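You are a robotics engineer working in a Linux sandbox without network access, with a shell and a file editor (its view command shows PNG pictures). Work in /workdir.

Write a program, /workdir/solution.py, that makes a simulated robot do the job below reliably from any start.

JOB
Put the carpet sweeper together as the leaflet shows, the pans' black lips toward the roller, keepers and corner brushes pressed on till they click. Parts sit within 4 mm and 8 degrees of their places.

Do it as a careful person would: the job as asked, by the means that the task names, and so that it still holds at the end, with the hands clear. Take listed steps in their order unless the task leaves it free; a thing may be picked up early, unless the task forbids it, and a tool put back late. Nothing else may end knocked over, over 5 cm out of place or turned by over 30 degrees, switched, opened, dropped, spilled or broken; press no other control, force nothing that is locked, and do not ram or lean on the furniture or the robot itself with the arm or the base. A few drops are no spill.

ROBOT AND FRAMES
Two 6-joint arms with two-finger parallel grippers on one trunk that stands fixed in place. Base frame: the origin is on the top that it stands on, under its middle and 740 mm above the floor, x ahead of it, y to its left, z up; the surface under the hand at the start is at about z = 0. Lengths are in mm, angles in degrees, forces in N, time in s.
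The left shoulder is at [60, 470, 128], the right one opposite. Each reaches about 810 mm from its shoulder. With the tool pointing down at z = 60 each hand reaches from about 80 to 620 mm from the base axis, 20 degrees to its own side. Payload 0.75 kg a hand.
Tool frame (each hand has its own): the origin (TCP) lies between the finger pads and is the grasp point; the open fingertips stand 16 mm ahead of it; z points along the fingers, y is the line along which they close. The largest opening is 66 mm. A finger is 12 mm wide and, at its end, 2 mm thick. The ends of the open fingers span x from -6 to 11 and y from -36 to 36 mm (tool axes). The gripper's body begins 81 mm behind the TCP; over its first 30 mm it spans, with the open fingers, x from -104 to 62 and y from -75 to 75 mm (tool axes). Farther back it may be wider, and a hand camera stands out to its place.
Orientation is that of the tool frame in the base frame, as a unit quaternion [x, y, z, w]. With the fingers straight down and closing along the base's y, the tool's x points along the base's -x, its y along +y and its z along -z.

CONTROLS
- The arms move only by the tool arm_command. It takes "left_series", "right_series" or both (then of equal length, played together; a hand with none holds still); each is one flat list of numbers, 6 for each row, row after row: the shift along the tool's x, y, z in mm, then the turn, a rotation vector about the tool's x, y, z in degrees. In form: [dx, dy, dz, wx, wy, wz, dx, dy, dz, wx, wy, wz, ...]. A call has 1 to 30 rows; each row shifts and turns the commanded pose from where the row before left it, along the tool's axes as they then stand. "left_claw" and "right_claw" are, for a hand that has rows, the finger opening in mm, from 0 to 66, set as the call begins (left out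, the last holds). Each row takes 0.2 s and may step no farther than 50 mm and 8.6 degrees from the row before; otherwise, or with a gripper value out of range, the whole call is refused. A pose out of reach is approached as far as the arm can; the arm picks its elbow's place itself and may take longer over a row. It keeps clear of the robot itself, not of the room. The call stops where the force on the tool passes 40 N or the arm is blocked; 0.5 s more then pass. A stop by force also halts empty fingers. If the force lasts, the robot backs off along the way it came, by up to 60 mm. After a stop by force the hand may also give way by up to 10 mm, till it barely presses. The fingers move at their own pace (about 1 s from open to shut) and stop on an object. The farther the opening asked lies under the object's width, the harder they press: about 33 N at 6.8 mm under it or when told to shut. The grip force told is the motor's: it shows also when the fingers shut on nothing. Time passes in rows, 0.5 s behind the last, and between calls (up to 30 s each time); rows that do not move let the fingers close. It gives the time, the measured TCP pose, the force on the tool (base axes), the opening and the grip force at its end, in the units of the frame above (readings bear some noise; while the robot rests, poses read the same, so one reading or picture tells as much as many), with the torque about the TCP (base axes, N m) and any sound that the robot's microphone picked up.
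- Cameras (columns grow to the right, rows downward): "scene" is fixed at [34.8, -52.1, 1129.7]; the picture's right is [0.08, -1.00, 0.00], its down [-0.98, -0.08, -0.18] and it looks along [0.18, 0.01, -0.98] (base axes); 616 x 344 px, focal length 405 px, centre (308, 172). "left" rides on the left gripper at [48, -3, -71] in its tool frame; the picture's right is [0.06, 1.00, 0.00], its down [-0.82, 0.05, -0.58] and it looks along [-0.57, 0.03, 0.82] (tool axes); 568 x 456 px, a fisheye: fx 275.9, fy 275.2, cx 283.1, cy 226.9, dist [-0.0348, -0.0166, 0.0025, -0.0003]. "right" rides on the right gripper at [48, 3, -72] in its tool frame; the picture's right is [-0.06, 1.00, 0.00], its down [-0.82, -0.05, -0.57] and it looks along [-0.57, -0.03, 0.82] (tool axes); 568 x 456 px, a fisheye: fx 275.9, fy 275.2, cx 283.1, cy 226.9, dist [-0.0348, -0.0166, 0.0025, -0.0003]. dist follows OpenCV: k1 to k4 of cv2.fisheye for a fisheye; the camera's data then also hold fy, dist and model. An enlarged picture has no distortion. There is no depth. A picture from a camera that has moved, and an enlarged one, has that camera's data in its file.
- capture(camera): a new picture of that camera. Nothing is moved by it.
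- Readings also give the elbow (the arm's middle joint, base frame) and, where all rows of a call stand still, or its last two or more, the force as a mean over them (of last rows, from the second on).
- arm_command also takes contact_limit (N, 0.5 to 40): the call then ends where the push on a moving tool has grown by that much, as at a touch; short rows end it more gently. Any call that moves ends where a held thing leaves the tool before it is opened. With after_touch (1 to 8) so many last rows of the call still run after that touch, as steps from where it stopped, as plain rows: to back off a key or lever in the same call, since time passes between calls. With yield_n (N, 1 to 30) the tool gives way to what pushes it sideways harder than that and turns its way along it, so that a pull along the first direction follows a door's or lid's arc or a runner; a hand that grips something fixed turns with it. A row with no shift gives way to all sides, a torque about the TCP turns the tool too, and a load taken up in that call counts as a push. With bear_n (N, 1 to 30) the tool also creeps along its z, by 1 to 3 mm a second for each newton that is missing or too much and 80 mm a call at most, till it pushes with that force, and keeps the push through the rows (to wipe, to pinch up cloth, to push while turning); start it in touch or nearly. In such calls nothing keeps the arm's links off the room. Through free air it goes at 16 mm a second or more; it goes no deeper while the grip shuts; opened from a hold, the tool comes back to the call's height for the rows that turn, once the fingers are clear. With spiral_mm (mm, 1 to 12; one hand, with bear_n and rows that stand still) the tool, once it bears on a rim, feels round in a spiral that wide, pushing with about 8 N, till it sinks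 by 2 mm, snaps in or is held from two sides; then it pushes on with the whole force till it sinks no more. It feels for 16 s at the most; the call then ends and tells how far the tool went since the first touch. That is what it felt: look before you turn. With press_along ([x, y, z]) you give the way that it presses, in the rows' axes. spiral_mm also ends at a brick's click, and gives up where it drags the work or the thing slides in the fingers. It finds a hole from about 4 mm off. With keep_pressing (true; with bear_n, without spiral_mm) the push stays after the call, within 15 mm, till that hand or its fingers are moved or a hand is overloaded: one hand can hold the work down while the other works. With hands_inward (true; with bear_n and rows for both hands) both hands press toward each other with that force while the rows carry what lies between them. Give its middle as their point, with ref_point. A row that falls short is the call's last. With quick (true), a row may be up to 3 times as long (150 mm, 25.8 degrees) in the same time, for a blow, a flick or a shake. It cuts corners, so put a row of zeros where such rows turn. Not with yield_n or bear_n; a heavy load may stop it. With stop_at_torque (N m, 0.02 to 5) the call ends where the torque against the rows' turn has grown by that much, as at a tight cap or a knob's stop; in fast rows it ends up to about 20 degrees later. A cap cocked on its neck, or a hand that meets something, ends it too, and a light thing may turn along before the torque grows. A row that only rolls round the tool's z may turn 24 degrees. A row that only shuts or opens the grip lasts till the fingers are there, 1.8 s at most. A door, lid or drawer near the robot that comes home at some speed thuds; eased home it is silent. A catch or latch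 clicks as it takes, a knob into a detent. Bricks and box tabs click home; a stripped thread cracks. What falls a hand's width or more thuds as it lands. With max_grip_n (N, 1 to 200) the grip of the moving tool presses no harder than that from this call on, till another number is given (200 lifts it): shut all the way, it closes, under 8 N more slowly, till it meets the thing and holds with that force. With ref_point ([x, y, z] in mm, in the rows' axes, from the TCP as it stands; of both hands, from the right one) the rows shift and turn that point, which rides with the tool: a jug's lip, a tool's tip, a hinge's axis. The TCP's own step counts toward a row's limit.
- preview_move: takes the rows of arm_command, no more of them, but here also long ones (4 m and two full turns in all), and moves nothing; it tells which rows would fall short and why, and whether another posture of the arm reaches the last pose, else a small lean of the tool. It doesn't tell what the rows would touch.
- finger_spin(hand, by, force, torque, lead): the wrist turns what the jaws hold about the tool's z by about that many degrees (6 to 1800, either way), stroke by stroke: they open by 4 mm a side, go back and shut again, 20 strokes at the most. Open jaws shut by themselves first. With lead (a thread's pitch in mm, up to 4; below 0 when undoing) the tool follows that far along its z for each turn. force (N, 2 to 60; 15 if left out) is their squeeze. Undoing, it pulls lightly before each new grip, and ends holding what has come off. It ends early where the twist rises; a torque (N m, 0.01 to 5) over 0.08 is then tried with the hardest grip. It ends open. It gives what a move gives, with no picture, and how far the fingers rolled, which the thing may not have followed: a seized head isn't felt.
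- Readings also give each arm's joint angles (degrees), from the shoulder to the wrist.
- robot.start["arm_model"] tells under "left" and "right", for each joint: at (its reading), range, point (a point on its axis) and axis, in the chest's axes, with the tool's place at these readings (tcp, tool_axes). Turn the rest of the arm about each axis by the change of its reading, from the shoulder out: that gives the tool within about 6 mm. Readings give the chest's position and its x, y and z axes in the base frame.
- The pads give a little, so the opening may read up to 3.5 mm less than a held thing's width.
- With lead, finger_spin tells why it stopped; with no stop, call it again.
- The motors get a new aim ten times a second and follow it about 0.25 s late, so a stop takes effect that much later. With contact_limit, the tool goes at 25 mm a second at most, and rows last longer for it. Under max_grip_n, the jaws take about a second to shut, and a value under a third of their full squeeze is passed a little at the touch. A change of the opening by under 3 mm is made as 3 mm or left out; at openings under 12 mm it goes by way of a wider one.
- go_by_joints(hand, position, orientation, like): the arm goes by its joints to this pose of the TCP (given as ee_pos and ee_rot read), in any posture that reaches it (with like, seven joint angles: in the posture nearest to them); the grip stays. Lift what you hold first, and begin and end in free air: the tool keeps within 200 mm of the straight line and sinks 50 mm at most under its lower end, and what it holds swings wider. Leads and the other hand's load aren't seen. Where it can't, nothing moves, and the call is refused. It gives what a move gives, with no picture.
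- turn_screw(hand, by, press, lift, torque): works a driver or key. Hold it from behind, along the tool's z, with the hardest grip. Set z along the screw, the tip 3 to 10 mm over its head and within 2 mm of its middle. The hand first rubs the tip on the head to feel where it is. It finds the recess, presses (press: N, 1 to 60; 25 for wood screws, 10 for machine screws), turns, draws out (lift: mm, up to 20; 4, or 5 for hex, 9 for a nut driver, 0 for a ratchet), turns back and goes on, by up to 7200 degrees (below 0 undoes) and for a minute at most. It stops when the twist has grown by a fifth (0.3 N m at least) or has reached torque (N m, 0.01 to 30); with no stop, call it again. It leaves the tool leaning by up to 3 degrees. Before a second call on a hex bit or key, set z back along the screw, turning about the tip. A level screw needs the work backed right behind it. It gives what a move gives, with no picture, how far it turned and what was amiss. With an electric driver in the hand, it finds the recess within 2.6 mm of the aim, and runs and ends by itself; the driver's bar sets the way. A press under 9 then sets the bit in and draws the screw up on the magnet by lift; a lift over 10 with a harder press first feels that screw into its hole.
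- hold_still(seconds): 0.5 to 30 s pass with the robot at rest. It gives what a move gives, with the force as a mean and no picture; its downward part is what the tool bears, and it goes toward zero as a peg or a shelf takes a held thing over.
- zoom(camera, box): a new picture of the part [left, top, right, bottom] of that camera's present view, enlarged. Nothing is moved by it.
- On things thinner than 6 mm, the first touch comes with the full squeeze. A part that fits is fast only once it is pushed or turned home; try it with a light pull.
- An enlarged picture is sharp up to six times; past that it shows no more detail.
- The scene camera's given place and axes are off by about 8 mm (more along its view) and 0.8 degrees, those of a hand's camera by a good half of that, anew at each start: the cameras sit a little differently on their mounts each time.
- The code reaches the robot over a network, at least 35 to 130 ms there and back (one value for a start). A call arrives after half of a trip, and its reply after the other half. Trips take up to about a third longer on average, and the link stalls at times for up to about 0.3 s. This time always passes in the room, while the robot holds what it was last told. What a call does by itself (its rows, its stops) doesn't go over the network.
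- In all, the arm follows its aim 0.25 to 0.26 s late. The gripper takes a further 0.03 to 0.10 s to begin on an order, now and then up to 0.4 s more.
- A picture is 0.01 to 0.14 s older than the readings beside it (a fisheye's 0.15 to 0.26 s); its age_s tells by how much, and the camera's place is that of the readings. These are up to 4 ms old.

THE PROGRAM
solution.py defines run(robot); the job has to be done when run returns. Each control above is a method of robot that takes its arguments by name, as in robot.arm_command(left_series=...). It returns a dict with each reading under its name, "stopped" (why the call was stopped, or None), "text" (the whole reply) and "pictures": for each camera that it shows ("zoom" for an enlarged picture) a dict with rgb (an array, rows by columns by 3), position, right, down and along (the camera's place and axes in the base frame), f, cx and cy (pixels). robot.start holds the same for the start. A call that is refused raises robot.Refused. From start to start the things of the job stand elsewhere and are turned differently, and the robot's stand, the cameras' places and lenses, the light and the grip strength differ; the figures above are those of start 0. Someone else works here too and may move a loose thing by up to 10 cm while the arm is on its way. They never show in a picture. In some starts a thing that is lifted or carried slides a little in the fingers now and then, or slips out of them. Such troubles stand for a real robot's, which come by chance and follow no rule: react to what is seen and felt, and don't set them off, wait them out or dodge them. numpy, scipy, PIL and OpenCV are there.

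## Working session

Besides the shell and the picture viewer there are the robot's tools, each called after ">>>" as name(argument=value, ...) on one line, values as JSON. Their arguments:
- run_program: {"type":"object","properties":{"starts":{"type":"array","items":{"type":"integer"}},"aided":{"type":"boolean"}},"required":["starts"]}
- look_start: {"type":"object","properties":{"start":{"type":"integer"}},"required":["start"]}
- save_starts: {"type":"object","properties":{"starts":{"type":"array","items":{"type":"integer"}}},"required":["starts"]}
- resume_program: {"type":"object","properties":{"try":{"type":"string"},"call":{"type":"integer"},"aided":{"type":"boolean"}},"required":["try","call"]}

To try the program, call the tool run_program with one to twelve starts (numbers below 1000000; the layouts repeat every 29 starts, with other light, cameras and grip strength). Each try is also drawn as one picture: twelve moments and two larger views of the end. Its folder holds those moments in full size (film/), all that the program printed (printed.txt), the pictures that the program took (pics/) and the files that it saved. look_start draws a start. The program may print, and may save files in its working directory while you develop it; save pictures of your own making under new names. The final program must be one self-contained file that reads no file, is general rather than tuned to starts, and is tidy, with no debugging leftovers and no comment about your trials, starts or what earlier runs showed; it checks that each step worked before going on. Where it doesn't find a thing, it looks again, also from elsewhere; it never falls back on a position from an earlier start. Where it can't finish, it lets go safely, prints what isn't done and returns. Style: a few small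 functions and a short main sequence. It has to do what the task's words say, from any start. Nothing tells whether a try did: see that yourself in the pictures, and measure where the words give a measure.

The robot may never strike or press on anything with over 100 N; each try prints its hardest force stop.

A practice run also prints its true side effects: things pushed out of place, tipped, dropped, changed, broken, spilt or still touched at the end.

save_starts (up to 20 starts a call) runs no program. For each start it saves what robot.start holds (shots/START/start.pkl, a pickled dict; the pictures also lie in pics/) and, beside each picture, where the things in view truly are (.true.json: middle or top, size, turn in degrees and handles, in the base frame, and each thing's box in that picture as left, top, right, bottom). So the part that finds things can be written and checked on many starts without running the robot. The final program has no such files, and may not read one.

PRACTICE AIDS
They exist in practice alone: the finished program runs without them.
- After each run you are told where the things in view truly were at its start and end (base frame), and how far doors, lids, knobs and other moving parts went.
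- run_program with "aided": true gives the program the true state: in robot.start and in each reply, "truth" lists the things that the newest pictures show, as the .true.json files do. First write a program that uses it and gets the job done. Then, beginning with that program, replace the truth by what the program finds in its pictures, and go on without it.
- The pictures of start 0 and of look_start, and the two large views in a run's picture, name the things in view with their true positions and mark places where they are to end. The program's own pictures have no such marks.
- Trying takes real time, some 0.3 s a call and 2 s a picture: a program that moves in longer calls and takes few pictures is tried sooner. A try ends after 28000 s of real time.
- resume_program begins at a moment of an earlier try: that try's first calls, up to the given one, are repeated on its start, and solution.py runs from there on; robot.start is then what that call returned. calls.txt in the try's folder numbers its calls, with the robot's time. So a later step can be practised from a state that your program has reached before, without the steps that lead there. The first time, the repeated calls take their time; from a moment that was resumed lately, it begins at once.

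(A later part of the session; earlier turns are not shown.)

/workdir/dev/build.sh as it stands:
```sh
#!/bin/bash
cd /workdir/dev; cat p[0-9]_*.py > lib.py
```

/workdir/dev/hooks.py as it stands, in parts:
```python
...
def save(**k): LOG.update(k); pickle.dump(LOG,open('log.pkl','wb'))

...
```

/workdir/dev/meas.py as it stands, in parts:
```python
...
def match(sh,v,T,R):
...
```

>>> run_program(starts=[312,313,314,315,316,317])

```text
start 312: the program ran to its end; ended at 1050 s after 615 calls; force stops 0; side effects: none; picture: runs/048_start312/film.png
truly, at the start (base frame, mm): carpet sweeper housing middle [325.0, -12.0, 24.0], turned -85.0 degrees; brush roller middle [468.0, 300.0, 29.0], turned -90.0 degrees; sweeper comb middle [403.0, 300.0, 31.0], turned -90.0 degrees; dust pan middle [475.0, -310.0, 30.0], turned -90.0 degrees; sweeper wheel middle [309.0, -214.0, 31.0], turned -90.0 degrees; sweeper wheel middle [309.0, -278.0, 31.0], turned -90.0 degrees; sweeper comb middle [358.0, 300.0, 31.0], turned -90.0 degrees; dust pan middle [388.0, -310.0, 30.0], turned -90.0 degrees; sweeper wheel middle [309.0, -342.0, 31.0], turned -90.0 degrees; sweeper wheel middle [309.0, -406.0, 31.0], turned -90.0 degrees; axle keeper middle [191.0, 317.0, 14.0], turned -161.0 degrees; corner brush middle [119.0, -69.0, 12.0], turned -39.0 degrees; corner brush middle [565.0, -264.0, 12.0], turned -139.0 degrees; axle keeper middle [273.0, 258.0, 16.0], turned 179.0 degrees; corner brush middle [299.0, -504.0, 12.0], turned 52.0 degrees; corner brush middle [572.0, -332.0, 12.0], turned 161.0 degrees
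truly, at the end (base frame, mm): carpet sweeper housing middle [325.0, -12.0, 24.0], turned -85.0 degrees; brush roller middle [325.0, -10.0, 38.0], turned -85.0 degrees; sweeper comb middle [295.0, -16.0, 35.0], turned 95.0 degrees; dust pan middle [253.0, -17.0, 31.0], turned 95.0 degrees; sweeper wheel middle [263.0, 95.0, 36.0], turned 95.0 degrees; sweeper wheel middle [283.0, -127.0, 36.0], turned 95.0 degrees; sweeper comb middle [354.0, -10.0, 35.0], turned 95.0 degrees; dust pan middle [396.0, -7.0, 31.0], turned -85.0 degrees; sweeper wheel middle [367.0, 102.0, 36.0], turned -84.0 degrees; sweeper wheel middle [386.0, -117.0, 36.0], turned -85.0 degrees; axle keeper middle [332.0, -102.0, 48.0], turned 95.0 degrees; corner brush middle [426.0, -115.0, 50.0], turned 177.0 degrees; corner brush middle [223.0, 90.0, 50.0], turned -164.0 degrees; axle keeper middle [317.0, 77.0, 48.0], turned 95.0 degrees; corner brush middle [408.0, 106.0, 50.0], turned 70.0 degrees; corner brush middle [242.0, -131.0, 50.0], turned -32.0 degrees
The sweeper is put together.

start 313: the program ran to its end; ended at 1172 s after 678 calls; force stops 0; side effects: none; picture: runs/048_start313/film.png
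truly, at the start (base frame, mm): carpet sweeper housing middle [352.0, 45.0, 24.0], turned -98.0 degrees; brush roller middle [468.0, 350.0, 29.0], turned -90.0 degrees; sweeper comb middle [403.0, 350.0, 31.0], turned -90.0 degrees; dust pan middle [475.0, -260.0, 30.0], turned -90.0 degrees; sweeper wheel middle [309.0, -164.0, 31.0], turned -90.0 degrees; sweeper wheel middle [309.0, -228.0, 31.0], turned -90.0 degrees; sweeper comb middle [358.0, 350.0, 31.0], turned -90.0 degrees; dust pan middle [388.0, -260.0, 30.0], turned -90.0 degrees; sweeper wheel middle [309.0, -292.0, 31.0], turned -90.0 degrees; sweeper wheel middle [309.0, -356.0, 31.0], turned -90.0 degrees; axle keeper middle [303.0, 350.0, 18.0], turned 0.0 degrees; corner brush middle [125.0, -197.0, 12.0], turned -82.0 degrees; corner brush middle [76.0, -73.0, 12.0], turned 10.0 degrees; axle keeper middle [123.0, 214.0, 12.0], turned 28.0 degrees; corner brush middle [240.0, -337.0, 16.0], turned -179.0 degrees; corner brush middle [204.0, -441.0, 12.0], turned -109.0 degrees
truly, at the end (base frame, mm): carpet sweeper housing middle [352.0, 46.0, 24.0], turned -98.0 degrees; brush roller middle [353.0, 47.0, 38.0], turned -98.0 degrees; sweeper comb middle [382.0, 41.0, 35.0], turned 82.0 degrees; dust pan middle [279.0, 54.0, 31.0], turned 82.0 degrees; sweeper wheel middle [419.0, 148.0, 36.0], turned 82.0 degrees; sweeper wheel middle [388.0, -71.0, 36.0], turned 83.0 degrees; sweeper comb middle [322.0, 49.0, 35.0], turned -98.0 degrees; dust pan middle [425.0, 36.0, 31.0], turned -98.0 degrees; sweeper wheel middle [285.0, -59.0, 36.0], turned 82.0 degrees; sweeper wheel middle [316.0, 161.0, 36.0], turned 83.0 degrees; axle keeper middle [364.0, 135.0, 48.0], turned -98.0 degrees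; corner brush middle [245.0, -52.0, 50.0], turned -60.0 degrees; corner brush middle [429.0, -77.0, 50.0], turned -24.0 degrees; axle keeper middle [340.0, -44.0, 48.0], turned -98.0 degrees; corner brush middle [459.0, 143.0, 50.0], turned -94.0 degrees; corner brush middle [276.0, 168.0, 50.0], turned 62.0 degrees
corner brush: the corner brush does not click; trying again
The sweeper is put together.

start 314: the program ran to its end; ended at 1080 s after 633 calls; force stops 0; side effects: none; picture: runs/048_start314/film.png
truly, at the start (base frame, mm): carpet sweeper housing middle [320.0, -113.0, 24.0], turned -89.0 degrees; brush roller middle [468.0, 200.0, 29.0], turned -90.0 degrees; sweeper comb middle [403.0, 200.0, 31.0], turned -90.0 degrees; dust pan middle [450.0, -397.0, 30.0], turned -89.0 degrees; sweeper wheel middle [282.0, -304.0, 31.0], turned -89.0 degrees; sweeper wheel middle [283.0, -368.0, 31.0], turned -89.0 degrees; sweeper comb middle [358.0, 200.0, 31.0], turned -90.0 degrees; dust pan middle [540.0, -464.0, 26.0], turned 93.0 degrees; sweeper wheel middle [284.0, -432.0, 31.0], turned -89.0 degrees; sweeper wheel middle [285.0, -496.0, 31.0], turned -89.0 degrees; axle keeper middle [303.0, 200.0, 18.0], turned 0.0 degrees; corner brush middle [481.0, -122.0, 12.0], turned 18.0 degrees; corner brush middle [304.0, -636.0, 12.0], turned -169.0 degrees; axle keeper middle [193.0, 189.0, 14.0], turned 29.0 degrees; corner brush middle [450.0, -514.0, 16.0], turned -10.0 degrees; corner brush middle [157.0, -582.0, 12.0], turned -124.0 degrees
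truly, at the end (base frame, mm): carpet sweeper housing middle [320.0, -113.0, 24.0], turned -89.0 degrees; brush roller middle [320.0, -111.0, 38.0], turned -89.0 degrees; sweeper comb middle [290.0, -114.0, 35.0], turned 91.0 degrees; dust pan middle [248.0, -114.0, 31.0], turned 91.0 degrees; sweeper wheel middle [374.0, -223.0, 36.0], turned -89.0 degrees; sweeper wheel middle [370.0, -2.0, 36.0], turned 91.0 degrees; sweeper comb middle [350.0, -111.0, 35.0], turned -89.0 degrees; dust pan middle [391.0, -112.0, 31.0], turned -89.0 degrees; sweeper wheel middle [270.0, -225.0, 36.0], turned -89.0 degrees; sweeper wheel middle [267.0, -3.0, 36.0], turned 91.0 degrees; axle keeper middle [321.0, -203.0, 48.0], turned -89.0 degrees; corner brush middle [411.0, -1.0, 50.0], turned 94.0 degrees; corner brush middle [226.0, -3.0, 50.0], turned -77.0 degrees; axle keeper middle [319.0, -23.0, 48.0], turned 91.0 degrees; corner brush middle [414.0, -222.0, 50.0], turned 23.0 degrees; corner brush middle [229.0, -225.0, 50.0], turned -153.0 degrees
pan: the pan is not between the fingers; trying again
keeper: the keeper does not click; trying again
The sweeper is put together.

start 315: the program ran to its end; ended at 1193 s after 695 calls; force stops 0; side effects: none; picture: runs/048_start315/film.png
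truly, at the start (base frame, mm): carpet sweeper housing middle [291.0, 46.0, 24.0], turned -92.0 degrees; brush roller middle [418.0, 350.0, 29.0], turned -90.0 degrees; sweeper comb middle [353.0, 350.0, 31.0], turned -90.0 degrees; dust pan middle [425.0, -260.0, 30.0], turned -90.0 degrees; sweeper wheel middle [259.0, -164.0, 31.0], turned -90.0 degrees; sweeper wheel middle [259.0, -228.0, 31.0], turned -90.0 degrees; sweeper comb middle [308.0, 350.0, 31.0], turned -90.0 degrees; dust pan middle [338.0, -260.0, 30.0], turned -90.0 degrees; sweeper wheel middle [259.0, -292.0, 31.0], turned -90.0 degrees; sweeper wheel middle [259.0, -356.0, 31.0], turned -90.0 degrees; axle keeper middle [119.0, 126.0, 12.0], turned 173.0 degrees; corner brush middle [140.0, -41.0, 12.0], turned 153.0 degrees; corner brush middle [440.0, 44.0, 12.0], turned 15.0 degrees; axle keeper middle [249.0, 450.0, 15.0], turned 161.0 degrees; corner brush middle [27.0, -226.0, 12.0], turned -136.0 degrees; corner brush middle [321.0, -424.0, 12.0], turned -156.0 degrees
truly, at the end (base frame, mm): carpet sweeper housing middle [291.0, 47.0, 24.0], turned -93.0 degrees; brush roller middle [292.0, 49.0, 38.0], turned 87.0 degrees; sweeper comb middle [322.0, 45.0, 35.0], turned 88.0 degrees; dust pan middle [363.0, 42.0, 31.0], turned -92.0 degrees; sweeper wheel middle [235.0, -62.0, 36.0], turned -92.0 degrees; sweeper wheel middle [339.0, -66.0, 36.0], turned -93.0 degrees; sweeper comb middle [261.0, 48.0, 35.0], turned 87.0 degrees; dust pan middle [218.0, 49.0, 31.0], turned 88.0 degrees; sweeper wheel middle [348.0, 156.0, 36.0], turned 87.0 degrees; sweeper wheel middle [244.0, 161.0, 36.0], turned 88.0 degrees; axle keeper middle [295.0, 137.0, 48.0], turned 87.0 degrees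; corner brush middle [389.0, 154.0, 50.0], turned 46.0 degrees; corner brush middle [204.0, 162.0, 50.0], turned -117.0 degrees; axle keeper middle [287.0, -43.0, 48.0], turned -93.0 degrees; corner brush middle [194.0, -60.0, 50.0], turned 27.0 degrees; corner brush middle [379.0, -68.0, 50.0], turned 78.0 degrees
roller: stopped in row 5 (left hand): the held thing left the tool; the commanded pose is now the measured one; trying again
keeper: the keeper does not click; trying again
The sweeper is put together.

start 316: the program ran to its end; ended at 1080 s after 613 calls; force stops 0; side effects: none; picture: runs/048_start316/film.png
truly, at the start (base frame, mm): carpet sweeper housing middle [292.0, 25.0, 24.0], turned -91.0 degrees; brush roller middle [412.0, 366.0, 29.0], turned -89.0 degrees; sweeper comb middle [348.0, 365.0, 31.0], turned -89.0 degrees; dust pan middle [425.0, -260.0, 30.0], turned -90.0 degrees; sweeper wheel middle [259.0, -164.0, 31.0], turned -90.0 degrees; sweeper wheel middle [259.0, -228.0, 31.0], turned -90.0 degrees; sweeper comb middle [303.0, 365.0, 31.0], turned -89.0 degrees; dust pan middle [338.0, -260.0, 30.0], turned -90.0 degrees; sweeper wheel middle [259.0, -292.0, 31.0], turned -90.0 degrees; sweeper wheel middle [259.0, -356.0, 31.0], turned -90.0 degrees; axle keeper middle [272.0, 368.0, 16.0], turned 175.0 degrees; corner brush middle [74.0, -105.0, 12.0], turned -34.0 degrees; corner brush middle [367.0, -470.0, 12.0], turned 148.0 degrees; axle keeper middle [109.0, 66.0, 12.0], turned -169.0 degrees; corner brush middle [446.0, -88.0, 12.0], turned 117.0 degrees; corner brush middle [262.0, -479.0, 12.0], turned -23.0 degrees
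truly, at the end (base frame, mm): carpet sweeper housing middle [292.0, 25.0, 24.0], turned -91.0 degrees; brush roller middle [292.0, 27.0, 38.0], turned 89.0 degrees; sweeper comb middle [262.0, 26.0, 35.0], turned 89.0 degrees; dust pan middle [365.0, 24.0, 31.0], turned -91.0 degrees; sweeper wheel middle [346.0, 134.0, 36.0], turned 89.0 degrees; sweeper wheel middle [342.0, -87.0, 36.0], turned 90.0 degrees; sweeper comb middle [322.0, 23.0, 35.0], turned -91.0 degrees; dust pan middle [221.0, 26.0, 31.0], turned 90.0 degrees; sweeper wheel middle [238.0, -87.0, 36.0], turned 89.0 degrees; sweeper wheel middle [241.0, 135.0, 36.0], turned -91.0 degrees; axle keeper middle [293.0, 115.0, 48.0], turned -90.0 degrees; corner brush middle [386.0, 135.0, 50.0], turned -36.0 degrees; corner brush middle [198.0, -85.0, 50.0], turned -168.0 degrees; axle keeper middle [291.0, -65.0, 48.0], turned -91.0 degrees; corner brush middle [201.0, 137.0, 50.0], turned 101.0 degrees; corner brush middle [383.0, -87.0, 50.0], turned -164.0 degrees
The sweeper is put together.

start 317: the program ran to its end; ended at 890 s after 532 calls; force stops 0; side effects: none; picture: runs/048_start317/film.png
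truly, at the start (base frame, mm): carpet sweeper housing middle [325.0, -114.0, 24.0], turned -94.0 degrees; brush roller middle [467.0, 200.0, 29.0], turned -90.0 degrees; sweeper comb middle [403.0, 200.0, 31.0], turned -90.0 degrees; dust pan middle [475.0, -410.0, 30.0], turned -90.0 degrees; sweeper wheel middle [309.0, -314.0, 31.0], turned -90.0 degrees; sweeper wheel middle [309.0, -378.0, 31.0], turned -90.0 degrees; sweeper comb middle [358.0, 200.0, 31.0], turned -90.0 degrees; dust pan middle [388.0, -410.0, 30.0], turned -90.0 degrees; sweeper wheel middle [309.0, -442.0, 31.0], turned -90.0 degrees; sweeper wheel middle [309.0, -506.0, 31.0], turned -90.0 degrees; axle keeper middle [107.0, 248.0, 12.0], turned -7.0 degrees; corner brush middle [96.0, -166.0, 12.0], turned 145.0 degrees; corner brush middle [236.0, -611.0, 12.0], turned 167.0 degrees; axle keeper middle [173.0, 113.0, 14.0], turned -81.0 degrees; corner brush middle [305.0, -600.0, 12.0], turned 44.0 degrees; parts tray middle [363.0, -410.0, 18.0], turned -90.0 degrees
truly, at the end (base frame, mm): carpet sweeper housing middle [325.0, -115.0, 24.0], turned -94.0 degrees; brush roller middle [326.0, -113.0, 38.0], turned -94.0 degrees; sweeper comb middle [296.0, -114.0, 35.0], turned -94.0 degrees; dust pan middle [254.0, -108.0, 31.0], turned 86.0 degrees; sweeper wheel middle [265.0, -222.0, 36.0], turned -94.0 degrees; sweeper wheel middle [386.0, -7.0, 36.0], turned 86.0 degrees; sweeper comb middle [356.0, -117.0, 35.0], turned 86.0 degrees; dust pan middle [399.0, -120.0, 31.0], turned -94.0 degrees; sweeper wheel middle [369.0, -229.0, 36.0], turned 86.0 degrees; sweeper wheel middle [281.0, -1.0, 36.0], turned 86.0 degrees; axle keeper middle [332.0, -25.0, 48.0], turned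 -95.0 degrees; corner brush middle [409.0, -232.0, 50.0], turned 21.0 degrees; corner brush middle [241.0, 3.0, 50.0], turned -76.0 degrees; axle keeper middle [319.0, -204.0, 48.0], turned -94.0 degrees; corner brush middle [225.0, -218.0, 50.0], turned -66.0 degrees; corner brush middle [426.0, -11.0, 50.0], turned 176.0 degrees
The sweeper is put together.
```

View /workdir/runs/048_start315/film.png

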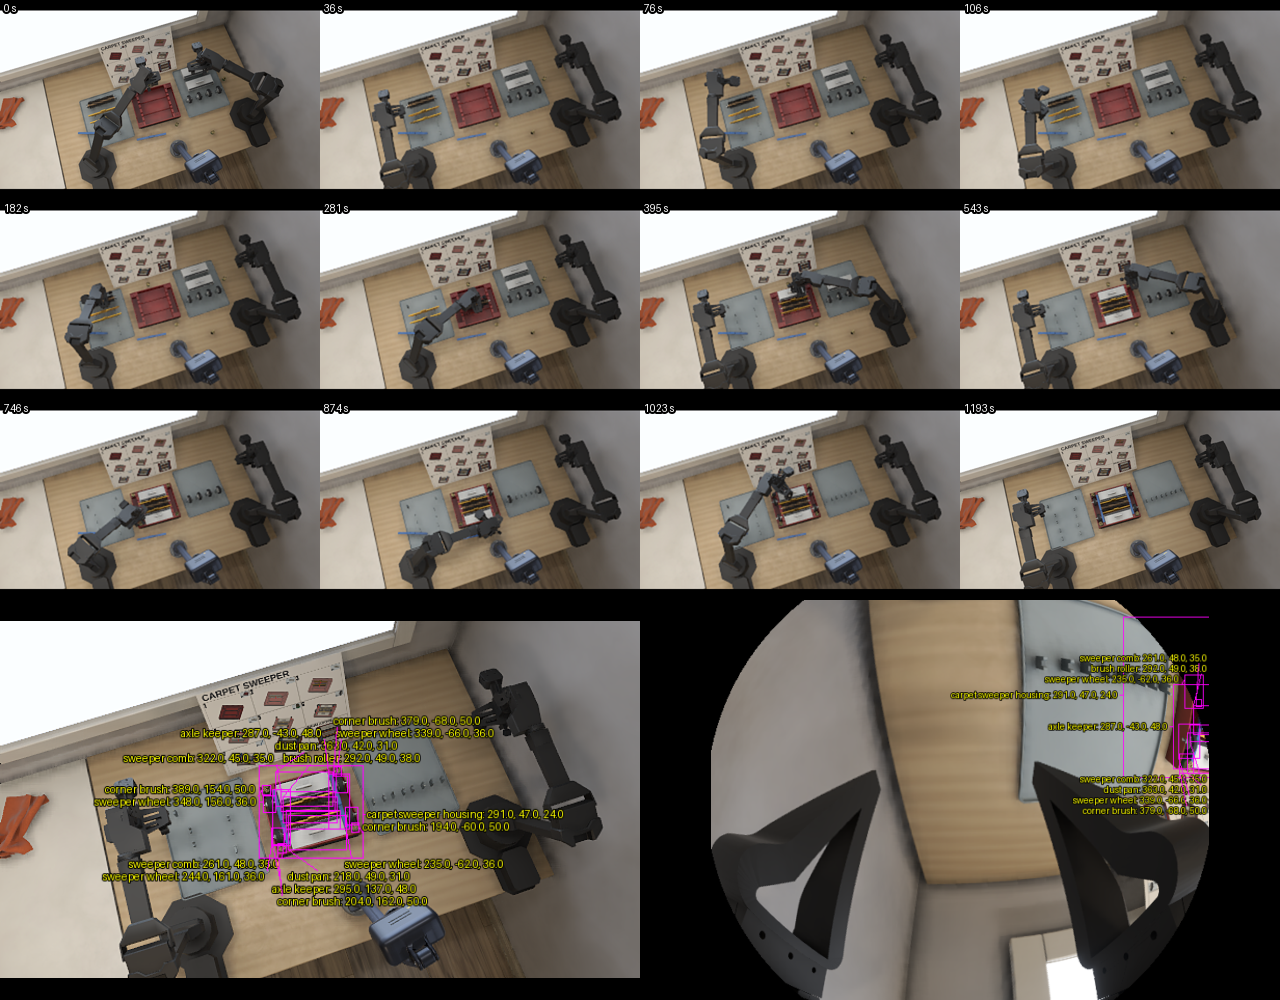

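```bash
cd /workdir/runs; ls 048_start315 | head; ls 048_start315/pics | wc -l; tail -n 60 048_start315/calls.txt | cut -c1-220; df -h /workdir | tail -1
```

```text
calls.txt
film
film.png
pics
printed.txt
solution.py
350
636 1097.3 s arm_command
637 1098.7 s arm_command
638 1100.3 s arm_command
639 1101.7 s arm_command
640 1103.1 s arm_command
641 1104.5 s arm_command
642 1105.9 s arm_command
643 1108.3 s arm_command
644 1109.9 s arm_command
645 1110.9 s arm_command
646 1111.0 s capture
647 1112.1 s arm_command
648 1113.5 s arm_command
649 1114.6 s arm_command
650 1114.7 s capture
651 1118.1 s arm_command
652 1119.5 s arm_command
653 1121.0 s arm_command
654 1122.6 s arm_command
655 1123.6 s arm_command
656 1125.0 s arm_command
657 1127.0 s arm_command
658 1128.3 s arm_command
659 1129.7 s arm_command
660 1131.3 s arm_command
661 1132.9 s arm_command
662 1133.9 s arm_command
663 1135.3 s arm_command
664 1137.3 s arm_command
665 1138.7 s arm_command
666 1140.3 s arm_command
667 1141.8 s arm_command
668 1142.8 s arm_command
669 1144.2 s arm_command
670 1145.2 s arm_command
671 1146.6 s arm_command
672 1147.7 s arm_command
673 1152.4 s arm_command
674 1156.1 s arm_command
675 1156.2 s capture
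676 1159.0 s arm_command
677 1159.1 s capture
678 1162.5 s arm_command
679 1163.9 s arm_command
680 1165.2 s arm_command
681 1166.6 s arm_command
682 1168.2 s arm_command
683 1169.7 s arm_command
684 1170.8 s arm_command
685 1172.4 s arm_command
686 1176.6 s arm_command
687 1180.7 s arm_command
688 1180.8 s capture
689 1183.6 s arm_command
690 1183.6 s capture
691 1185.0 s arm_command
692 1186.6 s arm_command
693 1187.8 s arm_command
694 1191.5 s arm_command
695 1193.4 s arm_command
/dev/vda        252G  9.3G   72G  12% /
```

```bash
cd /workdir/runs; ls 048_start315/pics | tail -n 30; cat 048_start315/printed.txt; grep -l "does not click" */out.txt */printed.txt 2>/dev/null | tail -n 20; cat ../dev/hooks.py; cat ../dev/devdriver.py
```

```text
650_left.json
650_left.png
652_left.json
652_left.png
658_left.json
658_left.png
662_left.json
662_left.png
670_left.json
670_left.png
672_left.json
672_left.png
675_left.json
675_left.png
683_left.json
683_left.png
685_left.json
685_left.png
697_left.json
697_left.png
701_left.json
701_left.png
727_right.json
727_right.png
729_right.json
729_right.png
740_left.json
740_left.png
742_left.json
742_left.png
roller: stopped in row 5 (left hand): the held thing left the tool; the commanded pose is now the measured one; trying again
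keeper: the keeper does not click; trying again
The sweeper is put together.
025_start2/out.txt
025_start20/out.txt
025_start9/out.txt
048_start313/printed.txt
048_start314/printed.txt
048_start315/printed.txt
"""dev only: numbers the pictures, logs fits and truth."""
import sys,pickle,time
sys.path.insert(0,'/workdir/dev')
import numpy as np
np.set_printoptions(precision=2,suppress=True,linewidth=200)
LOG=dict(views={},fits=[],truth={},calls=[],notes=[])
class Tap:
    def __init__(s,robot): s._r=robot; s.n=0; s.start=robot.start; s.Refused=robot.Refused; s.mark(robot.start); s.last=robot.start
    def mark(s,r):
        for k,p in r.get('pictures',{}).items(): p['id']=f'{s.n:03d}_{k}'
        if r.get('truth'): LOG['truth'][s.n]=r['truth']
    def __getattr__(s,name):
        f=getattr(s._r,name)
        def call(**k):
            r=f(**k); s.n+=1; s.mark(r)
            LOG['calls'].append((s.n,name,{a:b for a,b in k.items() if 'series' not in a},{a:b for a,b in r.items() if a not in('pictures','truth')}))
            if 'time' in r: s.last=r
            return r
        return call
def install(lib,robot):
    tap=Tap(robot); init=lib.View.__init__; fit=lib.fit; LOG['tap']=None
    def vinit(v,p,*a): init(v,p,*a); v.id=p.get('id')
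    lib.View.__init__=vinit
    def name(sh):
        for k,v in vars(lib).items():
            if v is sh: return k
            if getattr(v,'shape',None) is sh: return k
                for kk,vv in v.items():
                    if vv is sh or getattr(vv,'shape',None) is sh: return kk
    def lfit(shape,guess,spread,views,*a,**k):
        T,q=fit(shape,guess,spread,views,*a,**k)
        LOG['fits'].append(dict(n=tap.n,shape=name(shape),guess=guess,spread=spread,pose=T,share=q,views=[(v.id,v.pose,getattr(v,'tool',None),getattr(v,'opening',None),v.cast) for v in views]))
        return T,q
    lib.fit=lfit
    if hasattr(lib,'Arm'):
        pv=lib.Arm.place_view
        def lpv(a,v):
            r=pv(a,v); LOG['views'][v.id]=dict(pose=v.pose,tool=v.tool,opening=v.opening,cast=v.cast,q=v.read_joints,side=a.side); return r
        lib.Arm.place_view=lpv
        sd=lib.Arm.send
        def lsd(a,*x,**k):
            sd(a,*x,**k); LOG.setdefault('cmd',[]).append((tap.n,a.side,a.command,a.read_pose(),a.reading[a.side+'_force'],a.reading[a.side+'_torque']))
        lib.Arm.send=lsd
    return tap
def save(**k): LOG.update(k); pickle.dump(LOG,open('log.pkl','wb'))

class _P(pickle.Pickler):
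    def persistent_id(s,o):
        import lib
        if isinstance(o,Tap): return 'robot'
        if isinstance(o,lib.Kind): return o.name
def checkpoint(bench):
    with open(f'ck_{bench.robot.n}.pkl','wb') as f: _P(f).dump(bench)
def restore(robot,run,n):
    import lib,glob
    class U(pickle.Unpickler):
        def persistent_load(s,k): return robot if k=='robot' else [x for x in lib.KINDS if x.name==k][0]
    robot.n=n; b=U(open(f'/workdir/runs/{run}/ck_{n}.pkl','rb')).load()
    return b
def drive(lib,robot,job=None):
    import traceback
    robot=install(lib,robot); sys.stdout=open('out.txt','w',1); benches=[]; init=lib.Bench.__init__
    def binit(b,r): init(b,r); benches.append(b)
    lib.Bench.__init__=binit
    try:
        if job: job(robot,benches)
        else: lib.run(robot)
    except Exception: traceback.print_exc(file=sys.stdout)
    bench=benches[0]; save(H=bench.housing,arms={h:(a.offsets,a.mount,a.camera) for h,a in bench.arms.items()}); sys.stdout=sys.__stdout__
    print(''.join(l.replace('; trying again','')[:80].rstrip()+'\n' for l in open('out.txt') if 'again' in l or l.startswith(('Stopped','Not done','The sw','Trace')) or 'Error' in l)[-1100:],robot.n,'calls')
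def practise_drops(lib,plan,seed=0):
    """dev only: lets the n-th final carry of a kind fall on the way, to practise the recovery. plan: {(kind name, n): share of the way}"""
    count={}; insert=lib.insert
    def my_insert(bench,arm,seat):
        name=arm.load.kind.name; count[name]=count.get(name,0)+1; f=plan.get((name,count[name]))
        if f is None: return insert(bench,arm,seat)
        follow=arm.follow
        def cut(path,**k):
            del arm.follow; n=max(1,min(int(len(path)*f),len(path)-1)); print('DROP',name,bench.robot.n)
            follow(path[:n],learn=False); follow(path[n-1:n+1],learn=False,opening=66); arm.set_fingers(0)
            raise lib.Setback('dropped for practice')
        arm.follow=cut; lib.carry(bench,arm,bench.housing@lib.shift(z=60)@seat)
    lib.insert=my_insert
def restore_any(robot,cands):
    def miss(c):
        b=restore(robot,*c); r=max((a.reading for a in b.arms.values()),key=lambda r:r['time'])
        return abs(r['time']-robot.start['time'])+sum(np.abs(np.subtract(r[s+'_ee_pos'],robot.start[s+'_ee_pos'])).sum() for s in('left','right'))
    c=min(cands,key=miss); print('restored',c,miss(c)); return restore(robot,*c)
import sys; sys.path.insert(0,'/workdir/dev')
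import hooks,lib
lib.DEBUG=1; lib.checkpoint=hooks.checkpoint
def run(robot):
    hooks.drive(lib,robot)
```

```bash
cd /workdir/runs; cat > ../dev/t93.py <<'E'
import glob,re,sys,collections
C=collections.Counter()
for f in sorted(glob.glob('/workdir/runs/04[1-7]_start*/out.txt')):
    cur=None;seq=[]
    def flush():
        if cur and seq:
            s=' '.join(seq); C[(cur,s)]+=1
            if s.count('P2')+s.count('P3')>0: print(f.split('/')[-2],cur,n,s)
    for l in open(f):
        m=re.match(r'(corner brush|keeper|wheel|pan|comb|roller|inspect) (\d+)( \d+)?$',l.strip())
        if m: flush(); cur=m.group(1); n=m.group(3); seq=[]
        elif l.startswith('  push'):
            p='P'+l.split()[1]
            if not seq or p not in seq[-2:]: seq.append(p)
        elif 'HEARD' in l and 'snap' in l: seq.append('snap')
    flush()
for k,v in sorted(C.items()): print(v,k)
E
python ../dev/t93.py
```

```text
041_start174 corner brush  282 P14 P18 snap P24
041_start174 corner brush  332 P14 P18 snap P24
041_start174 corner brush  379 P14 P18 snap P24
041_start174 keeper  622 P14 P18 snap P24
041_start183 corner brush  223 P14 P18 snap P24
041_start183 corner brush  317 P14 P18 snap P24
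041_start186 keeper  601 P14 P18 snap P24
041_start188 corner brush  267 P14 P18 snap P24
041_start188 corner brush  305 P14 P18 snap P24
041_start193 corner brush  230 P14 P18 snap P24
041_start193 keeper  529 P14 P18 P24 snap P30
041_start204 corner brush  203 P14 P18 snap P24
041_start204 corner brush  243 P14 P18 snap P24
041_start204 corner brush  342 P14 P18 snap P24
041_start204 keeper  544 P14 P18 snap P24
041_start204 keeper  581 P14 P18 snap P24
041_start211 keeper  628 P14 P18 snap P24
041_start231 corner brush  230 P14 P18 snap P24
041_start231 corner brush  282 P14 P18 snap P24
041_start231 keeper  551 P14 P18 snap P24
044_start154 corner brush  421 P18 snap P24
045_start193 corner brush  341 P14 P18 snap P24
046_start234 corner brush  263 P14 P18 snap P24
046_start234 corner brush  310 P14 P18 snap P24
046_start234 keeper  604 P14 P18 snap P24
046_start235 corner brush  317 P14 P18 snap P24
046_start236 corner brush  335 P14 P18 snap P24
046_start236 keeper  601 P14 P18 snap P24
046_start236 keeper  664 P14 P18 snap P24
046_start237 corner brush  307 P14 P18 snap P24
046_start237 keeper  605 P14 P18 snap P24
046_start238 corner brush  197 P14 P18 snap P24
046_start238 keeper  483 P14 P18 snap P24
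046_start238 keeper  522 P14 P18 snap P24
046_start239 corner brush  212 P14 P18 snap P24
046_start239 corner brush  266 P14 P18 snap P24
046_start239 corner brush  305 P14 P18 snap P24
046_start239 keeper  542 P14 P18 snap P24
046_start239 keeper  580 P14 P18 snap P24
046_start242 corner brush  310 P14 P18 snap P24
046_start243 corner brush  414 P14 P18 snap P24
046_start243 corner brush  493 P14 P18 snap P24
046_start243 keeper  697 P14 P18 snap P24
046_start243 keeper  780 P14 P18 snap P24
047_start245 corner brush  284 P14 P18 snap P24
047_start245 corner brush  325 P14 P18 snap P24
047_start245 corner brush  375 P14 P18 snap P24
047_start247 corner brush  203 P14 P18 snap P24
047_start247 corner brush  247 P14 P18 snap P24
047_start247 corner brush  280 P14 P18 snap P24
047_start248 corner brush  312 P14 P18 snap P24
047_start248 corner brush  360 P14 P18 snap P24
047_start248 keeper  587 P14 P18 snap P24
047_start248 keeper  647 P14 P18 snap P24
047_start249 corner brush  226 P14 P18 snap P24
047_start249 corner brush  273 P14 P18 snap P24
047_start249 corner brush  313 P14 P18 snap P24
047_start249 corner brush  356 P14 P18 snap P24
047_start250 corner brush  206 P14 P18 snap P24
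047_start250 corner brush  288 P14 P18 snap P24
047_start250 keeper  550 P14 P18 snap P24
047_start250 keeper  616 P14 P18 snap P24
047_start252 corner brush  313 P14 P18 snap P24
047_start252 keeper  575 P14 P18 snap P24
047_start253 corner brush  299 P14 P18 snap P24
047_start272 corner brush  217 P14 P18 snap P24
047_start272 corner brush  300 P14 P18 snap P24
047_start272 corner brush  337 P14 P18 snap P24
7 ('corner brush', 'P14 P18 snap')
45 ('corner brush', 'P14 P18 snap P24')
46 ('corner brush', 'P14 snap P18')
1 ('corner brush', 'P18 snap P24')
1 ('keeper', 'P14 P18 P24 snap P30')
3 ('keeper', 'P14 P18 snap')
21 ('keeper', 'P14 P18 snap P24')
23 ('keeper', 'P14 snap P18')
```

```bash
cd /workdir/runs; python - <<'E'
from PIL import Image
ims=[Image.open(f'048_start315/pics/{n}.png').convert('RGB') for n in ['685_left','697_left','701_left','727_right','729_right','740_left']]
W=Image.new('RGB',(568*3,456*2))
for i,m in enumerate(ims): W.paste(m,(568*(i%3),456*(i//3)))
W.save('/workdir/dev/../out/m315.png')
E
```

```text
(no output)
```

View /workdir/out/m315.png

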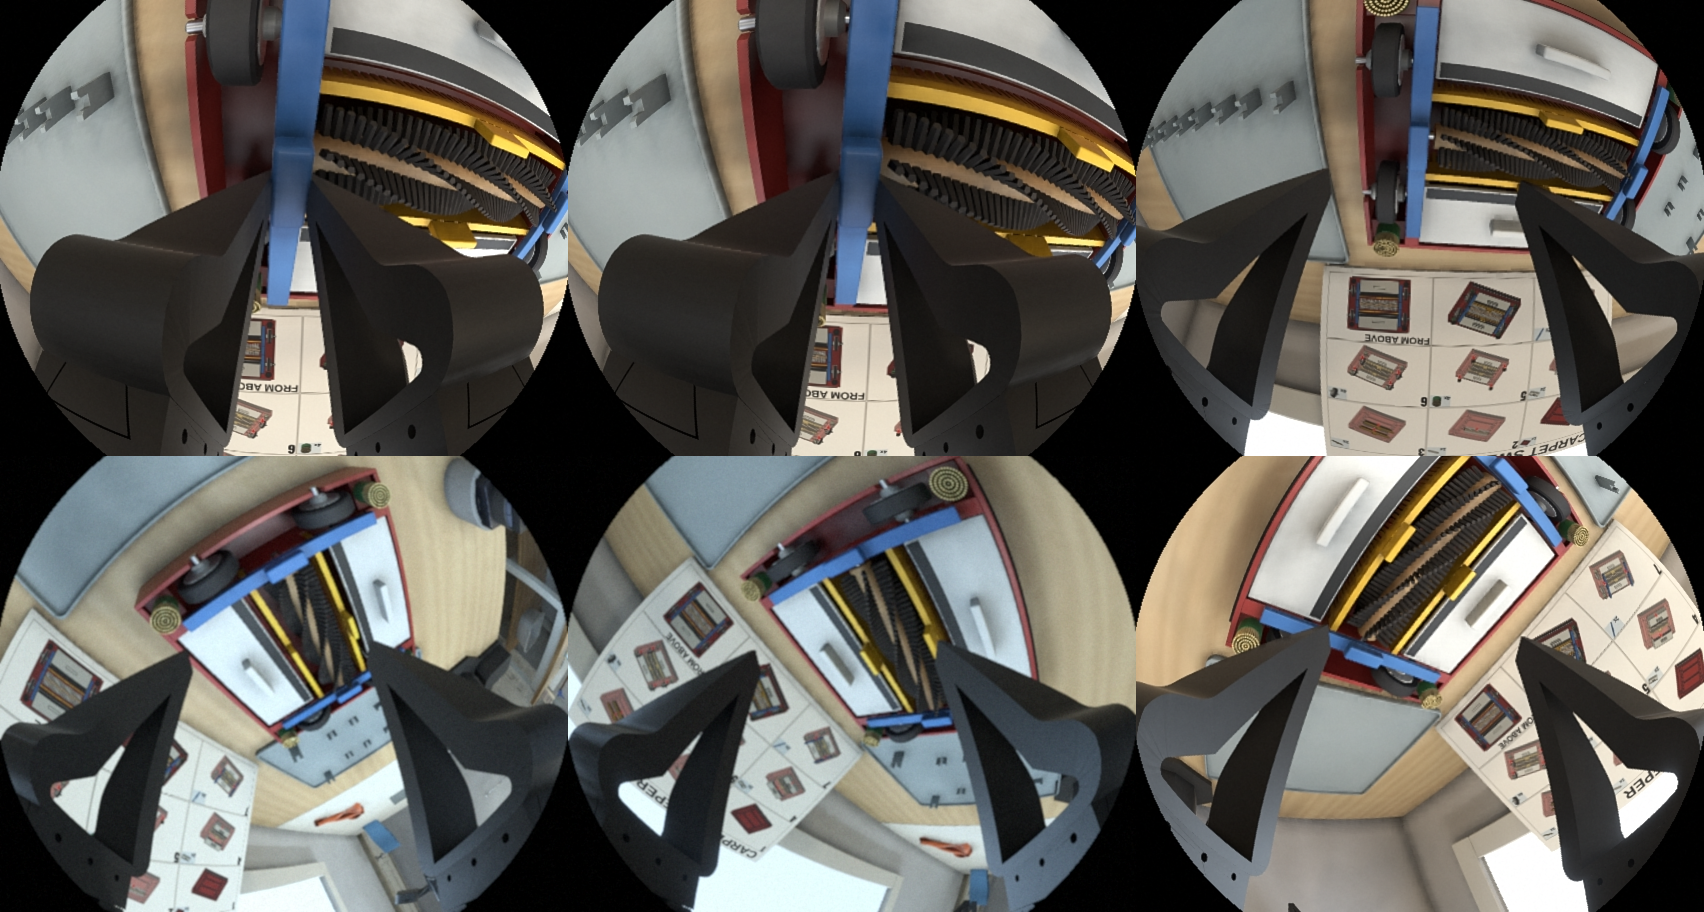

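```bash
cd /workdir/runs; awk '/^keeper [01] 529/,/^(keeper|inspect)/&&!/529/' 041_start193/out.txt | grep -E "push|tips|HEARD|left keeper"; grep -h -E "^  push (24|30)" 04[1-7]*/out.txt | awk 'NR%2==1' | head -40
```

```text
  push 14 [-0.3  0.3 -0.3  0.2] [1.3, 1.0, 11.2]
  push 14 [-0.2  0.5  0.   0.2] [-1.0, 1.4, 3.0]
  left keeper 1 [-0.2  1.  -0.3 -1.5  0.4  0.4]
  tips [ 0.2 -0.2  2.7  0.1] [-1.2, 3.8, 3.5] [ 0.3  -0.17 -0.94]
  push 18 [ 0.1  2.  -1.6  0.1] [1.3, -4.4, 13.7]
  push 18 [-0.4  1.3  0.1 -0.1] [0.5, 1.6, 3.2]
  tips [ 0.7 -1.   2.3  0. ] [-1.1, 2.5, 5.0] [ 0.3  -0.17 -0.94]
  push 24 [ 0.4  1.5 -1.2  0.3] [1.8, -4.8, 20.9]
  push 24 [-0.   0.5  0.1  0. ] [0.6, 1.7, 3.1]
  tips [ 0.4 -1.8  2.4 -0.5] [-1.8, 6.2, 3.9] [ 0.3  -0.17 -0.94]
  HEARD snap
  push 30 [-0.5  0.8 -1.7 -0. ] [2.0, -5.1, 23.2]
  push 30 [-0.1  1.1 -1.1  0. ] [-1.3, 0.7, 3.8]
  push 24 [-0.1  1.4 -1.5 -0.3] [2.5, -2.6, 18.1]
  push 24 [ 0.  -0.7 -1.3 -0. ] [1.3, 1.2, 19.7]
  push 24 [-0.4 -1.3 -1.2  0.2] [2.0, 2.6, 19.1]
  push 24 [ 0.3 -0.  -1.  -0.2] [0.9, 0.5, 20.7]
  push 24 [-0.1 -0.8 -1.8 -0.3] [1.6, 0.7, 18.9]
  push 24 [-0.2 -0.5 -1.3 -0. ] [0.4, 1.1, 19.8]
  push 24 [-0.1 -0.6 -0.9  0. ] [0.0, -0.2, 18.1]
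  push 24 [-0.3  0.2 -1.4  0. ] [0.6, -1.0, 20.0]
  push 24 [-0.1 -0.2 -1.2  0. ] [0.2, 1.7, 20.2]
  push 24 [-0.3  0.2 -1.4 -0. ] [1.7, 0.3, 19.0]
  push 24 [ 0.4  1.5 -1.2  0.3] [1.8, -4.8, 20.9]
  push 30 [-0.5  0.8 -1.7 -0. ] [2.0, -5.1, 23.2]
  push 24 [-1.1 -0.6 -1.4 -0. ] [2.8, 1.2, 20.8]
  push 24 [-0.7 -0.  -1.4 -0. ] [-0.4, 1.3, 18.2]
  push 24 [ 0.  -1.3 -1.4 -0.3] [3.1, 8.7, 19.3]
  push 24 [-0.2  0.5 -1.1 -0. ] [1.0, -1.2, 15.8]
  push 24 [ 0.1  0.  -1.1  0.2] [1.3, 2.9, 18.5]
  push 24 [-0.6 -0.4 -1.2  0. ] [0.1, 0.9, 20.0]
  push 24 [-0.7  0.9 -1.3 -0. ] [-0.7, 0.9, 20.4]
  push 24 [-0.1  0.5 -1.4  0. ] [0.1, 2.9, 19.0]
  push 24 [-0.2  0.5 -0.9 -0.2] [1.2, -1.5, 18.4]
  push 24 [-0.6  0.4 -1.4  0.1] [0.2, -1.1, 19.7]
  push 24 [ 0.1 -0.  -1.6 -0. ] [-0.3, 0.5, 17.4]
  push 24 [-0.7  0.7 -1.6  0.1] [1.5, -1.0, 18.8]
  push 24 [-0.1 -0.4 -1.4  0. ] [0.0, -0.4, 19.4]
  push 24 [-0.3 -0.4 -1.1 -0. ] [0.0, -0.2, 20.2]
  push 24 [-0.5 -0.4 -1.1 -0.2] [0.6, 0.1, 17.7]
  push 24 [-0.3 -0.4 -1.3 -0.3] [2.1, 3.0, 17.0]
  push 24 [-0.1  0.3 -1.2  0.2] [0.3, -2.3, 18.4]
  push 24 [-0.  -1.3 -1.5 -0.3] [1.2, 1.2, 21.0]
  push 24 [-0.7 -0.1 -0.9 -0.3] [0.2, 0.3, 18.7]
  push 24 [ 0.3 -0.  -1.4 -0. ] [-0.1, 0.2, 20.1]
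  push 24 [-0.2 -0.2 -1.2  0. ] [0.1, 0.9, 20.2]
  push 24 [ 0.   0.8 -0.9  0. ] [0.6, -0.9, 19.8]
  push 24 [-0.   0.9 -1.3  0.2] [0.9, -4.4, 19.1]
  push 24 [-0.3 -0.9 -1.8  0. ] [3.3, 1.5, 19.3]
  push 24 [-0.4 -0.  -1.3  0. ] [1.7, -1.7, 20.7]
  push 24 [-0.3  0.2 -1.3  0. ] [0.5, 2.2, 19.4]
  push 24 [-0.1  0.1 -1.2 -0. ] [1.6, -0.5, 17.2]
  push 24 [-0.3  0.8 -1.3 -0.1] [1.7, -5.8, 18.0]
```

```bash
cd /workdir; (cd dev; ./build.sh); diff <(grep -v DEBUG dev/lib.py) solution.py; cp dev/devdriver.py solution.py; for s in 313 314; do grep -n "" runs/048_start$s/calls.txt | awk '{printf "%s ", ($4=="capture"?"C":($4=="arm_command"?".":"J"))}' | tr -d ' ' | fold -w 200; echo; done
```

```text
JJ..C.C.C.C.C.C.C.C..C.C.C.C.C.C.C...C..C..C.C.C.C.C.C.C...C..C.C.C.C.C.C.C..C.C.C.....C.C........C...C.C.C.C......C.C.....C...C.C.C.C.....C.C...C...C..C.C.C...........C.C.....JC...C..C.C.C.....C.C...
...JC...C.C.C.C.......C.C.....C...C........J....C.C.C.......C.....C....C.C.C......C.C.........J..C...C........C.C.C...C.C..J..C.C.J..C...C....J.....C.C.C....C.C...........C...C........................
........................C.C....J......J.....C.C.C......C.C...C...C.C.C.C...C.....C..C.C.C..........C.C.....JC...C...C.C.C....C.C.........JC...C..C.C.C........C.....C..C.C.C.......C.C...JC.C....C...C.C
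.C.C.C.C.C.C.....C.C...C...C........C.C.C....C.C....C...C.................C.C.
JJ..C.C.C.C.C.C.C.C..C.C.C.C.C.C.C...C..C..C.C.C.C.C.C.C...C..C.C.C.C.C.C.C..C.C.C.....C.C...C...C..C.C.C.....C.C.....C...C.C.C.C.....C.C..........C...C...C.C.C.....C.C..........JC...C..C.C.C....C.C.C
..C..C.C.C.....C.C..........JC...C.C.C.C....C.C....J..C.C.....J..C...C..........J....C.C.C.....C.C...C...C........C.C.C....C.C.J..C...C...J.....J....C.C.C.....C.C.......J..C...C...............C.C.C...
.C.C..JC...C.C.C.C....C.C.C...C..C.C.C..........C.C..JC...C.C.C.C....C.C...JC...C...C.C..C.C..C.C.C...........C.C......C...C..J......................C.C...........C.C.C........C.....C..C.C.C.......C.C
..J..C...C...............C.C.....
```

>>> run_program(starts=[313,314,315])

```text
start 313: the program ran to its end; ended at 1331 s after 711 calls; force stops 0; side effects: none; picture: runs/049_start313/film.png
truly, at the start (base frame, mm): carpet sweeper housing middle [352.0, 45.0, 24.0], turned -98.0 degrees; brush roller middle [468.0, 350.0, 29.0], turned -90.0 degrees; sweeper comb middle [403.0, 350.0, 31.0], turned -90.0 degrees; dust pan middle [475.0, -260.0, 30.0], turned -90.0 degrees; sweeper wheel middle [309.0, -164.0, 31.0], turned -90.0 degrees; sweeper wheel middle [309.0, -228.0, 31.0], turned -90.0 degrees; sweeper comb middle [358.0, 350.0, 31.0], turned -90.0 degrees; dust pan middle [388.0, -260.0, 30.0], turned -90.0 degrees; sweeper wheel middle [309.0, -292.0, 31.0], turned -90.0 degrees; sweeper wheel middle [309.0, -356.0, 31.0], turned -90.0 degrees; axle keeper middle [303.0, 350.0, 18.0], turned 0.0 degrees; corner brush middle [125.0, -197.0, 12.0], turned -82.0 degrees; corner brush middle [76.0, -73.0, 12.0], turned 10.0 degrees; axle keeper middle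 [123.0, 214.0, 12.0], turned 28.0 degrees; corner brush middle [240.0, -337.0, 16.0], turned -179.0 degrees; corner brush middle [204.0, -441.0, 12.0], turned -109.0 degrees
truly, at the end (base frame, mm): carpet sweeper housing middle [352.0, 45.0, 24.0], turned -98.0 degrees; brush roller middle [353.0, 47.0, 38.0], turned 82.0 degrees; sweeper comb middle [382.0, 40.0, 35.0], turned 82.0 degrees; dust pan middle [425.0, 36.0, 31.0], turned -98.0 degrees; sweeper wheel middle [317.0, 162.0, 36.0], turned 82.0 degrees; sweeper wheel middle [419.0, 147.0, 36.0], turned -98.0 degrees; sweeper comb middle [322.0, 49.0, 35.0], turned 82.0 degrees; dust pan middle [281.0, 57.0, 31.0], turned 82.0 degrees; sweeper wheel middle [285.0, -57.0, 36.0], turned -98.0 degrees; sweeper wheel middle [388.0, -73.0, 36.0], turned 82.0 degrees; axle keeper middle [365.0, 134.0, 48.0], turned -98.0 degrees; corner brush middle [428.0, -77.0, 50.0], turned -2.0 degrees; corner brush middle [459.0, 142.0, 50.0], turned 88.0 degrees; axle keeper middle [340.0, -44.0, 48.0], turned 82.0 degrees; corner brush middle [245.0, -52.0, 50.0], turned -21.0 degrees; corner brush middle [276.0, 168.0, 50.0], turned 121.0 degrees
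pan: the pan is not between the fingers
corner brush: the corner brush does not click
keeper: stopped in row 6 (left hand): the held thing left the tool; the commande
The sweeper is put together.
 711 calls

start 314: the program ran to its end; ended at 1289 s after 819 calls; force stops 0; side effects: none; picture: runs/049_start314/film.png
truly, at the start (base frame, mm): carpet sweeper housing middle [320.0, -113.0, 24.0], turned -89.0 degrees; brush roller middle [468.0, 200.0, 29.0], turned -90.0 degrees; sweeper comb middle [403.0, 200.0, 31.0], turned -90.0 degrees; dust pan middle [450.0, -397.0, 30.0], turned -89.0 degrees; sweeper wheel middle [282.0, -304.0, 31.0], turned -89.0 degrees; sweeper wheel middle [283.0, -368.0, 31.0], turned -89.0 degrees; sweeper comb middle [358.0, 200.0, 31.0], turned -90.0 degrees; dust pan middle [540.0, -464.0, 26.0], turned 93.0 degrees; sweeper wheel middle [284.0, -432.0, 31.0], turned -89.0 degrees; sweeper wheel middle [285.0, -496.0, 31.0], turned -89.0 degrees; axle keeper middle [303.0, 200.0, 18.0], turned 0.0 degrees; corner brush middle [481.0, -122.0, 12.0], turned 18.0 degrees; corner brush middle [304.0, -636.0, 12.0], turned -169.0 degrees; axle keeper middle [193.0, 189.0, 14.0], turned 29.0 degrees; corner brush middle [450.0, -514.0, 16.0], turned -10.0 degrees; corner brush middle [157.0, -582.0, 12.0], turned -124.0 degrees
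truly, at the end (base frame, mm): carpet sweeper housing middle [323.0, -127.0, 24.0], turned -88.0 degrees; brush roller middle [323.0, -125.0, 38.0], turned 92.0 degrees; sweeper comb middle [293.0, -129.0, 35.0], turned 92.0 degrees; dust pan middle [252.0, -130.0, 31.0], turned 92.0 degrees; sweeper wheel middle [379.0, -236.0, 36.0], turned -88.0 degrees; sweeper wheel middle [371.0, -13.0, 36.0], turned 92.0 degrees; sweeper comb middle [353.0, -127.0, 35.0], turned -88.0 degrees; dust pan middle [394.0, -126.0, 31.0], turned -88.0 degrees; sweeper wheel middle [275.0, -239.0, 36.0], turned -88.0 degrees; sweeper wheel middle [268.0, -19.0, 36.0], turned 92.0 degrees; axle keeper middle [320.0, -37.0, 48.0], turned 92.0 degrees; corner brush middle [412.0, -13.0, 50.0], turned 109.0 degrees; corner brush middle [227.0, -19.0, 50.0], turned -107.0 degrees; axle keeper middle [326.0, -217.0, 48.0], turned 92.0 degrees; corner brush middle [419.0, -235.0, 50.0], turned 19.0 degrees; corner brush middle [234.0, -241.0, 50.0], turned -153.0 degrees
roller: the roller does not go into its place
The sweeper is put together.
 819 calls

start 315: the program ran to its end; ended at 1167 s after 669 calls; force stops 0; side effects: none; picture: runs/049_start315/film.png
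truly, at the start (base frame, mm): carpet sweeper housing middle [291.0, 46.0, 24.0], turned -92.0 degrees; brush roller middle [418.0, 350.0, 29.0], turned -90.0 degrees; sweeper comb middle [353.0, 350.0, 31.0], turned -90.0 degrees; dust pan middle [425.0, -260.0, 30.0], turned -90.0 degrees; sweeper wheel middle [259.0, -164.0, 31.0], turned -90.0 degrees; sweeper wheel middle [259.0, -228.0, 31.0], turned -90.0 degrees; sweeper comb middle [308.0, 350.0, 31.0], turned -90.0 degrees; dust pan middle [338.0, -260.0, 30.0], turned -90.0 degrees; sweeper wheel middle [259.0, -292.0, 31.0], turned -90.0 degrees; sweeper wheel middle [259.0, -356.0, 31.0], turned -90.0 degrees; axle keeper middle [119.0, 126.0, 12.0], turned 173.0 degrees; corner brush middle [140.0, -41.0, 12.0], turned 153.0 degrees; corner brush middle [440.0, 44.0, 12.0], turned 15.0 degrees; axle keeper middle [249.0, 450.0, 15.0], turned 161.0 degrees; corner brush middle [27.0, -226.0, 12.0], turned -136.0 degrees; corner brush middle [321.0, -424.0, 12.0], turned -156.0 degrees
truly, at the end (base frame, mm): carpet sweeper housing middle [291.0, 47.0, 24.0], turned -92.0 degrees; brush roller middle [292.0, 48.0, 38.0], turned 87.0 degrees; sweeper comb middle [262.0, 48.0, 35.0], turned 88.0 degrees; dust pan middle [364.0, 44.0, 31.0], turned -92.0 degrees; sweeper wheel middle [235.0, -61.0, 36.0], turned -92.0 degrees; sweeper wheel middle [339.0, -65.0, 36.0], turned 88.0 degrees; sweeper comb middle [322.0, 44.0, 35.0], turned -92.0 degrees; dust pan middle [220.0, 50.0, 31.0], turned 88.0 degrees; sweeper wheel middle [348.0, 155.0, 36.0], turned 88.0 degrees; sweeper wheel middle [244.0, 159.0, 36.0], turned -92.0 degrees; axle keeper middle [295.0, 136.0, 48.0], turned -92.0 degrees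; corner brush middle [379.0, -68.0, 50.0], turned -153.0 degrees; corner brush middle [388.0, 154.0, 50.0], turned 164.0 degrees; axle keeper middle [288.0, -43.0, 48.0], turned 87.0 degrees; corner brush middle [204.0, 161.0, 50.0], turned -16.0 degrees; corner brush middle [194.0, -60.0, 50.0], turned -165.0 degrees
corner brush: the corner brush is not between the fingers
The sweeper is put together.
 669 calls
```

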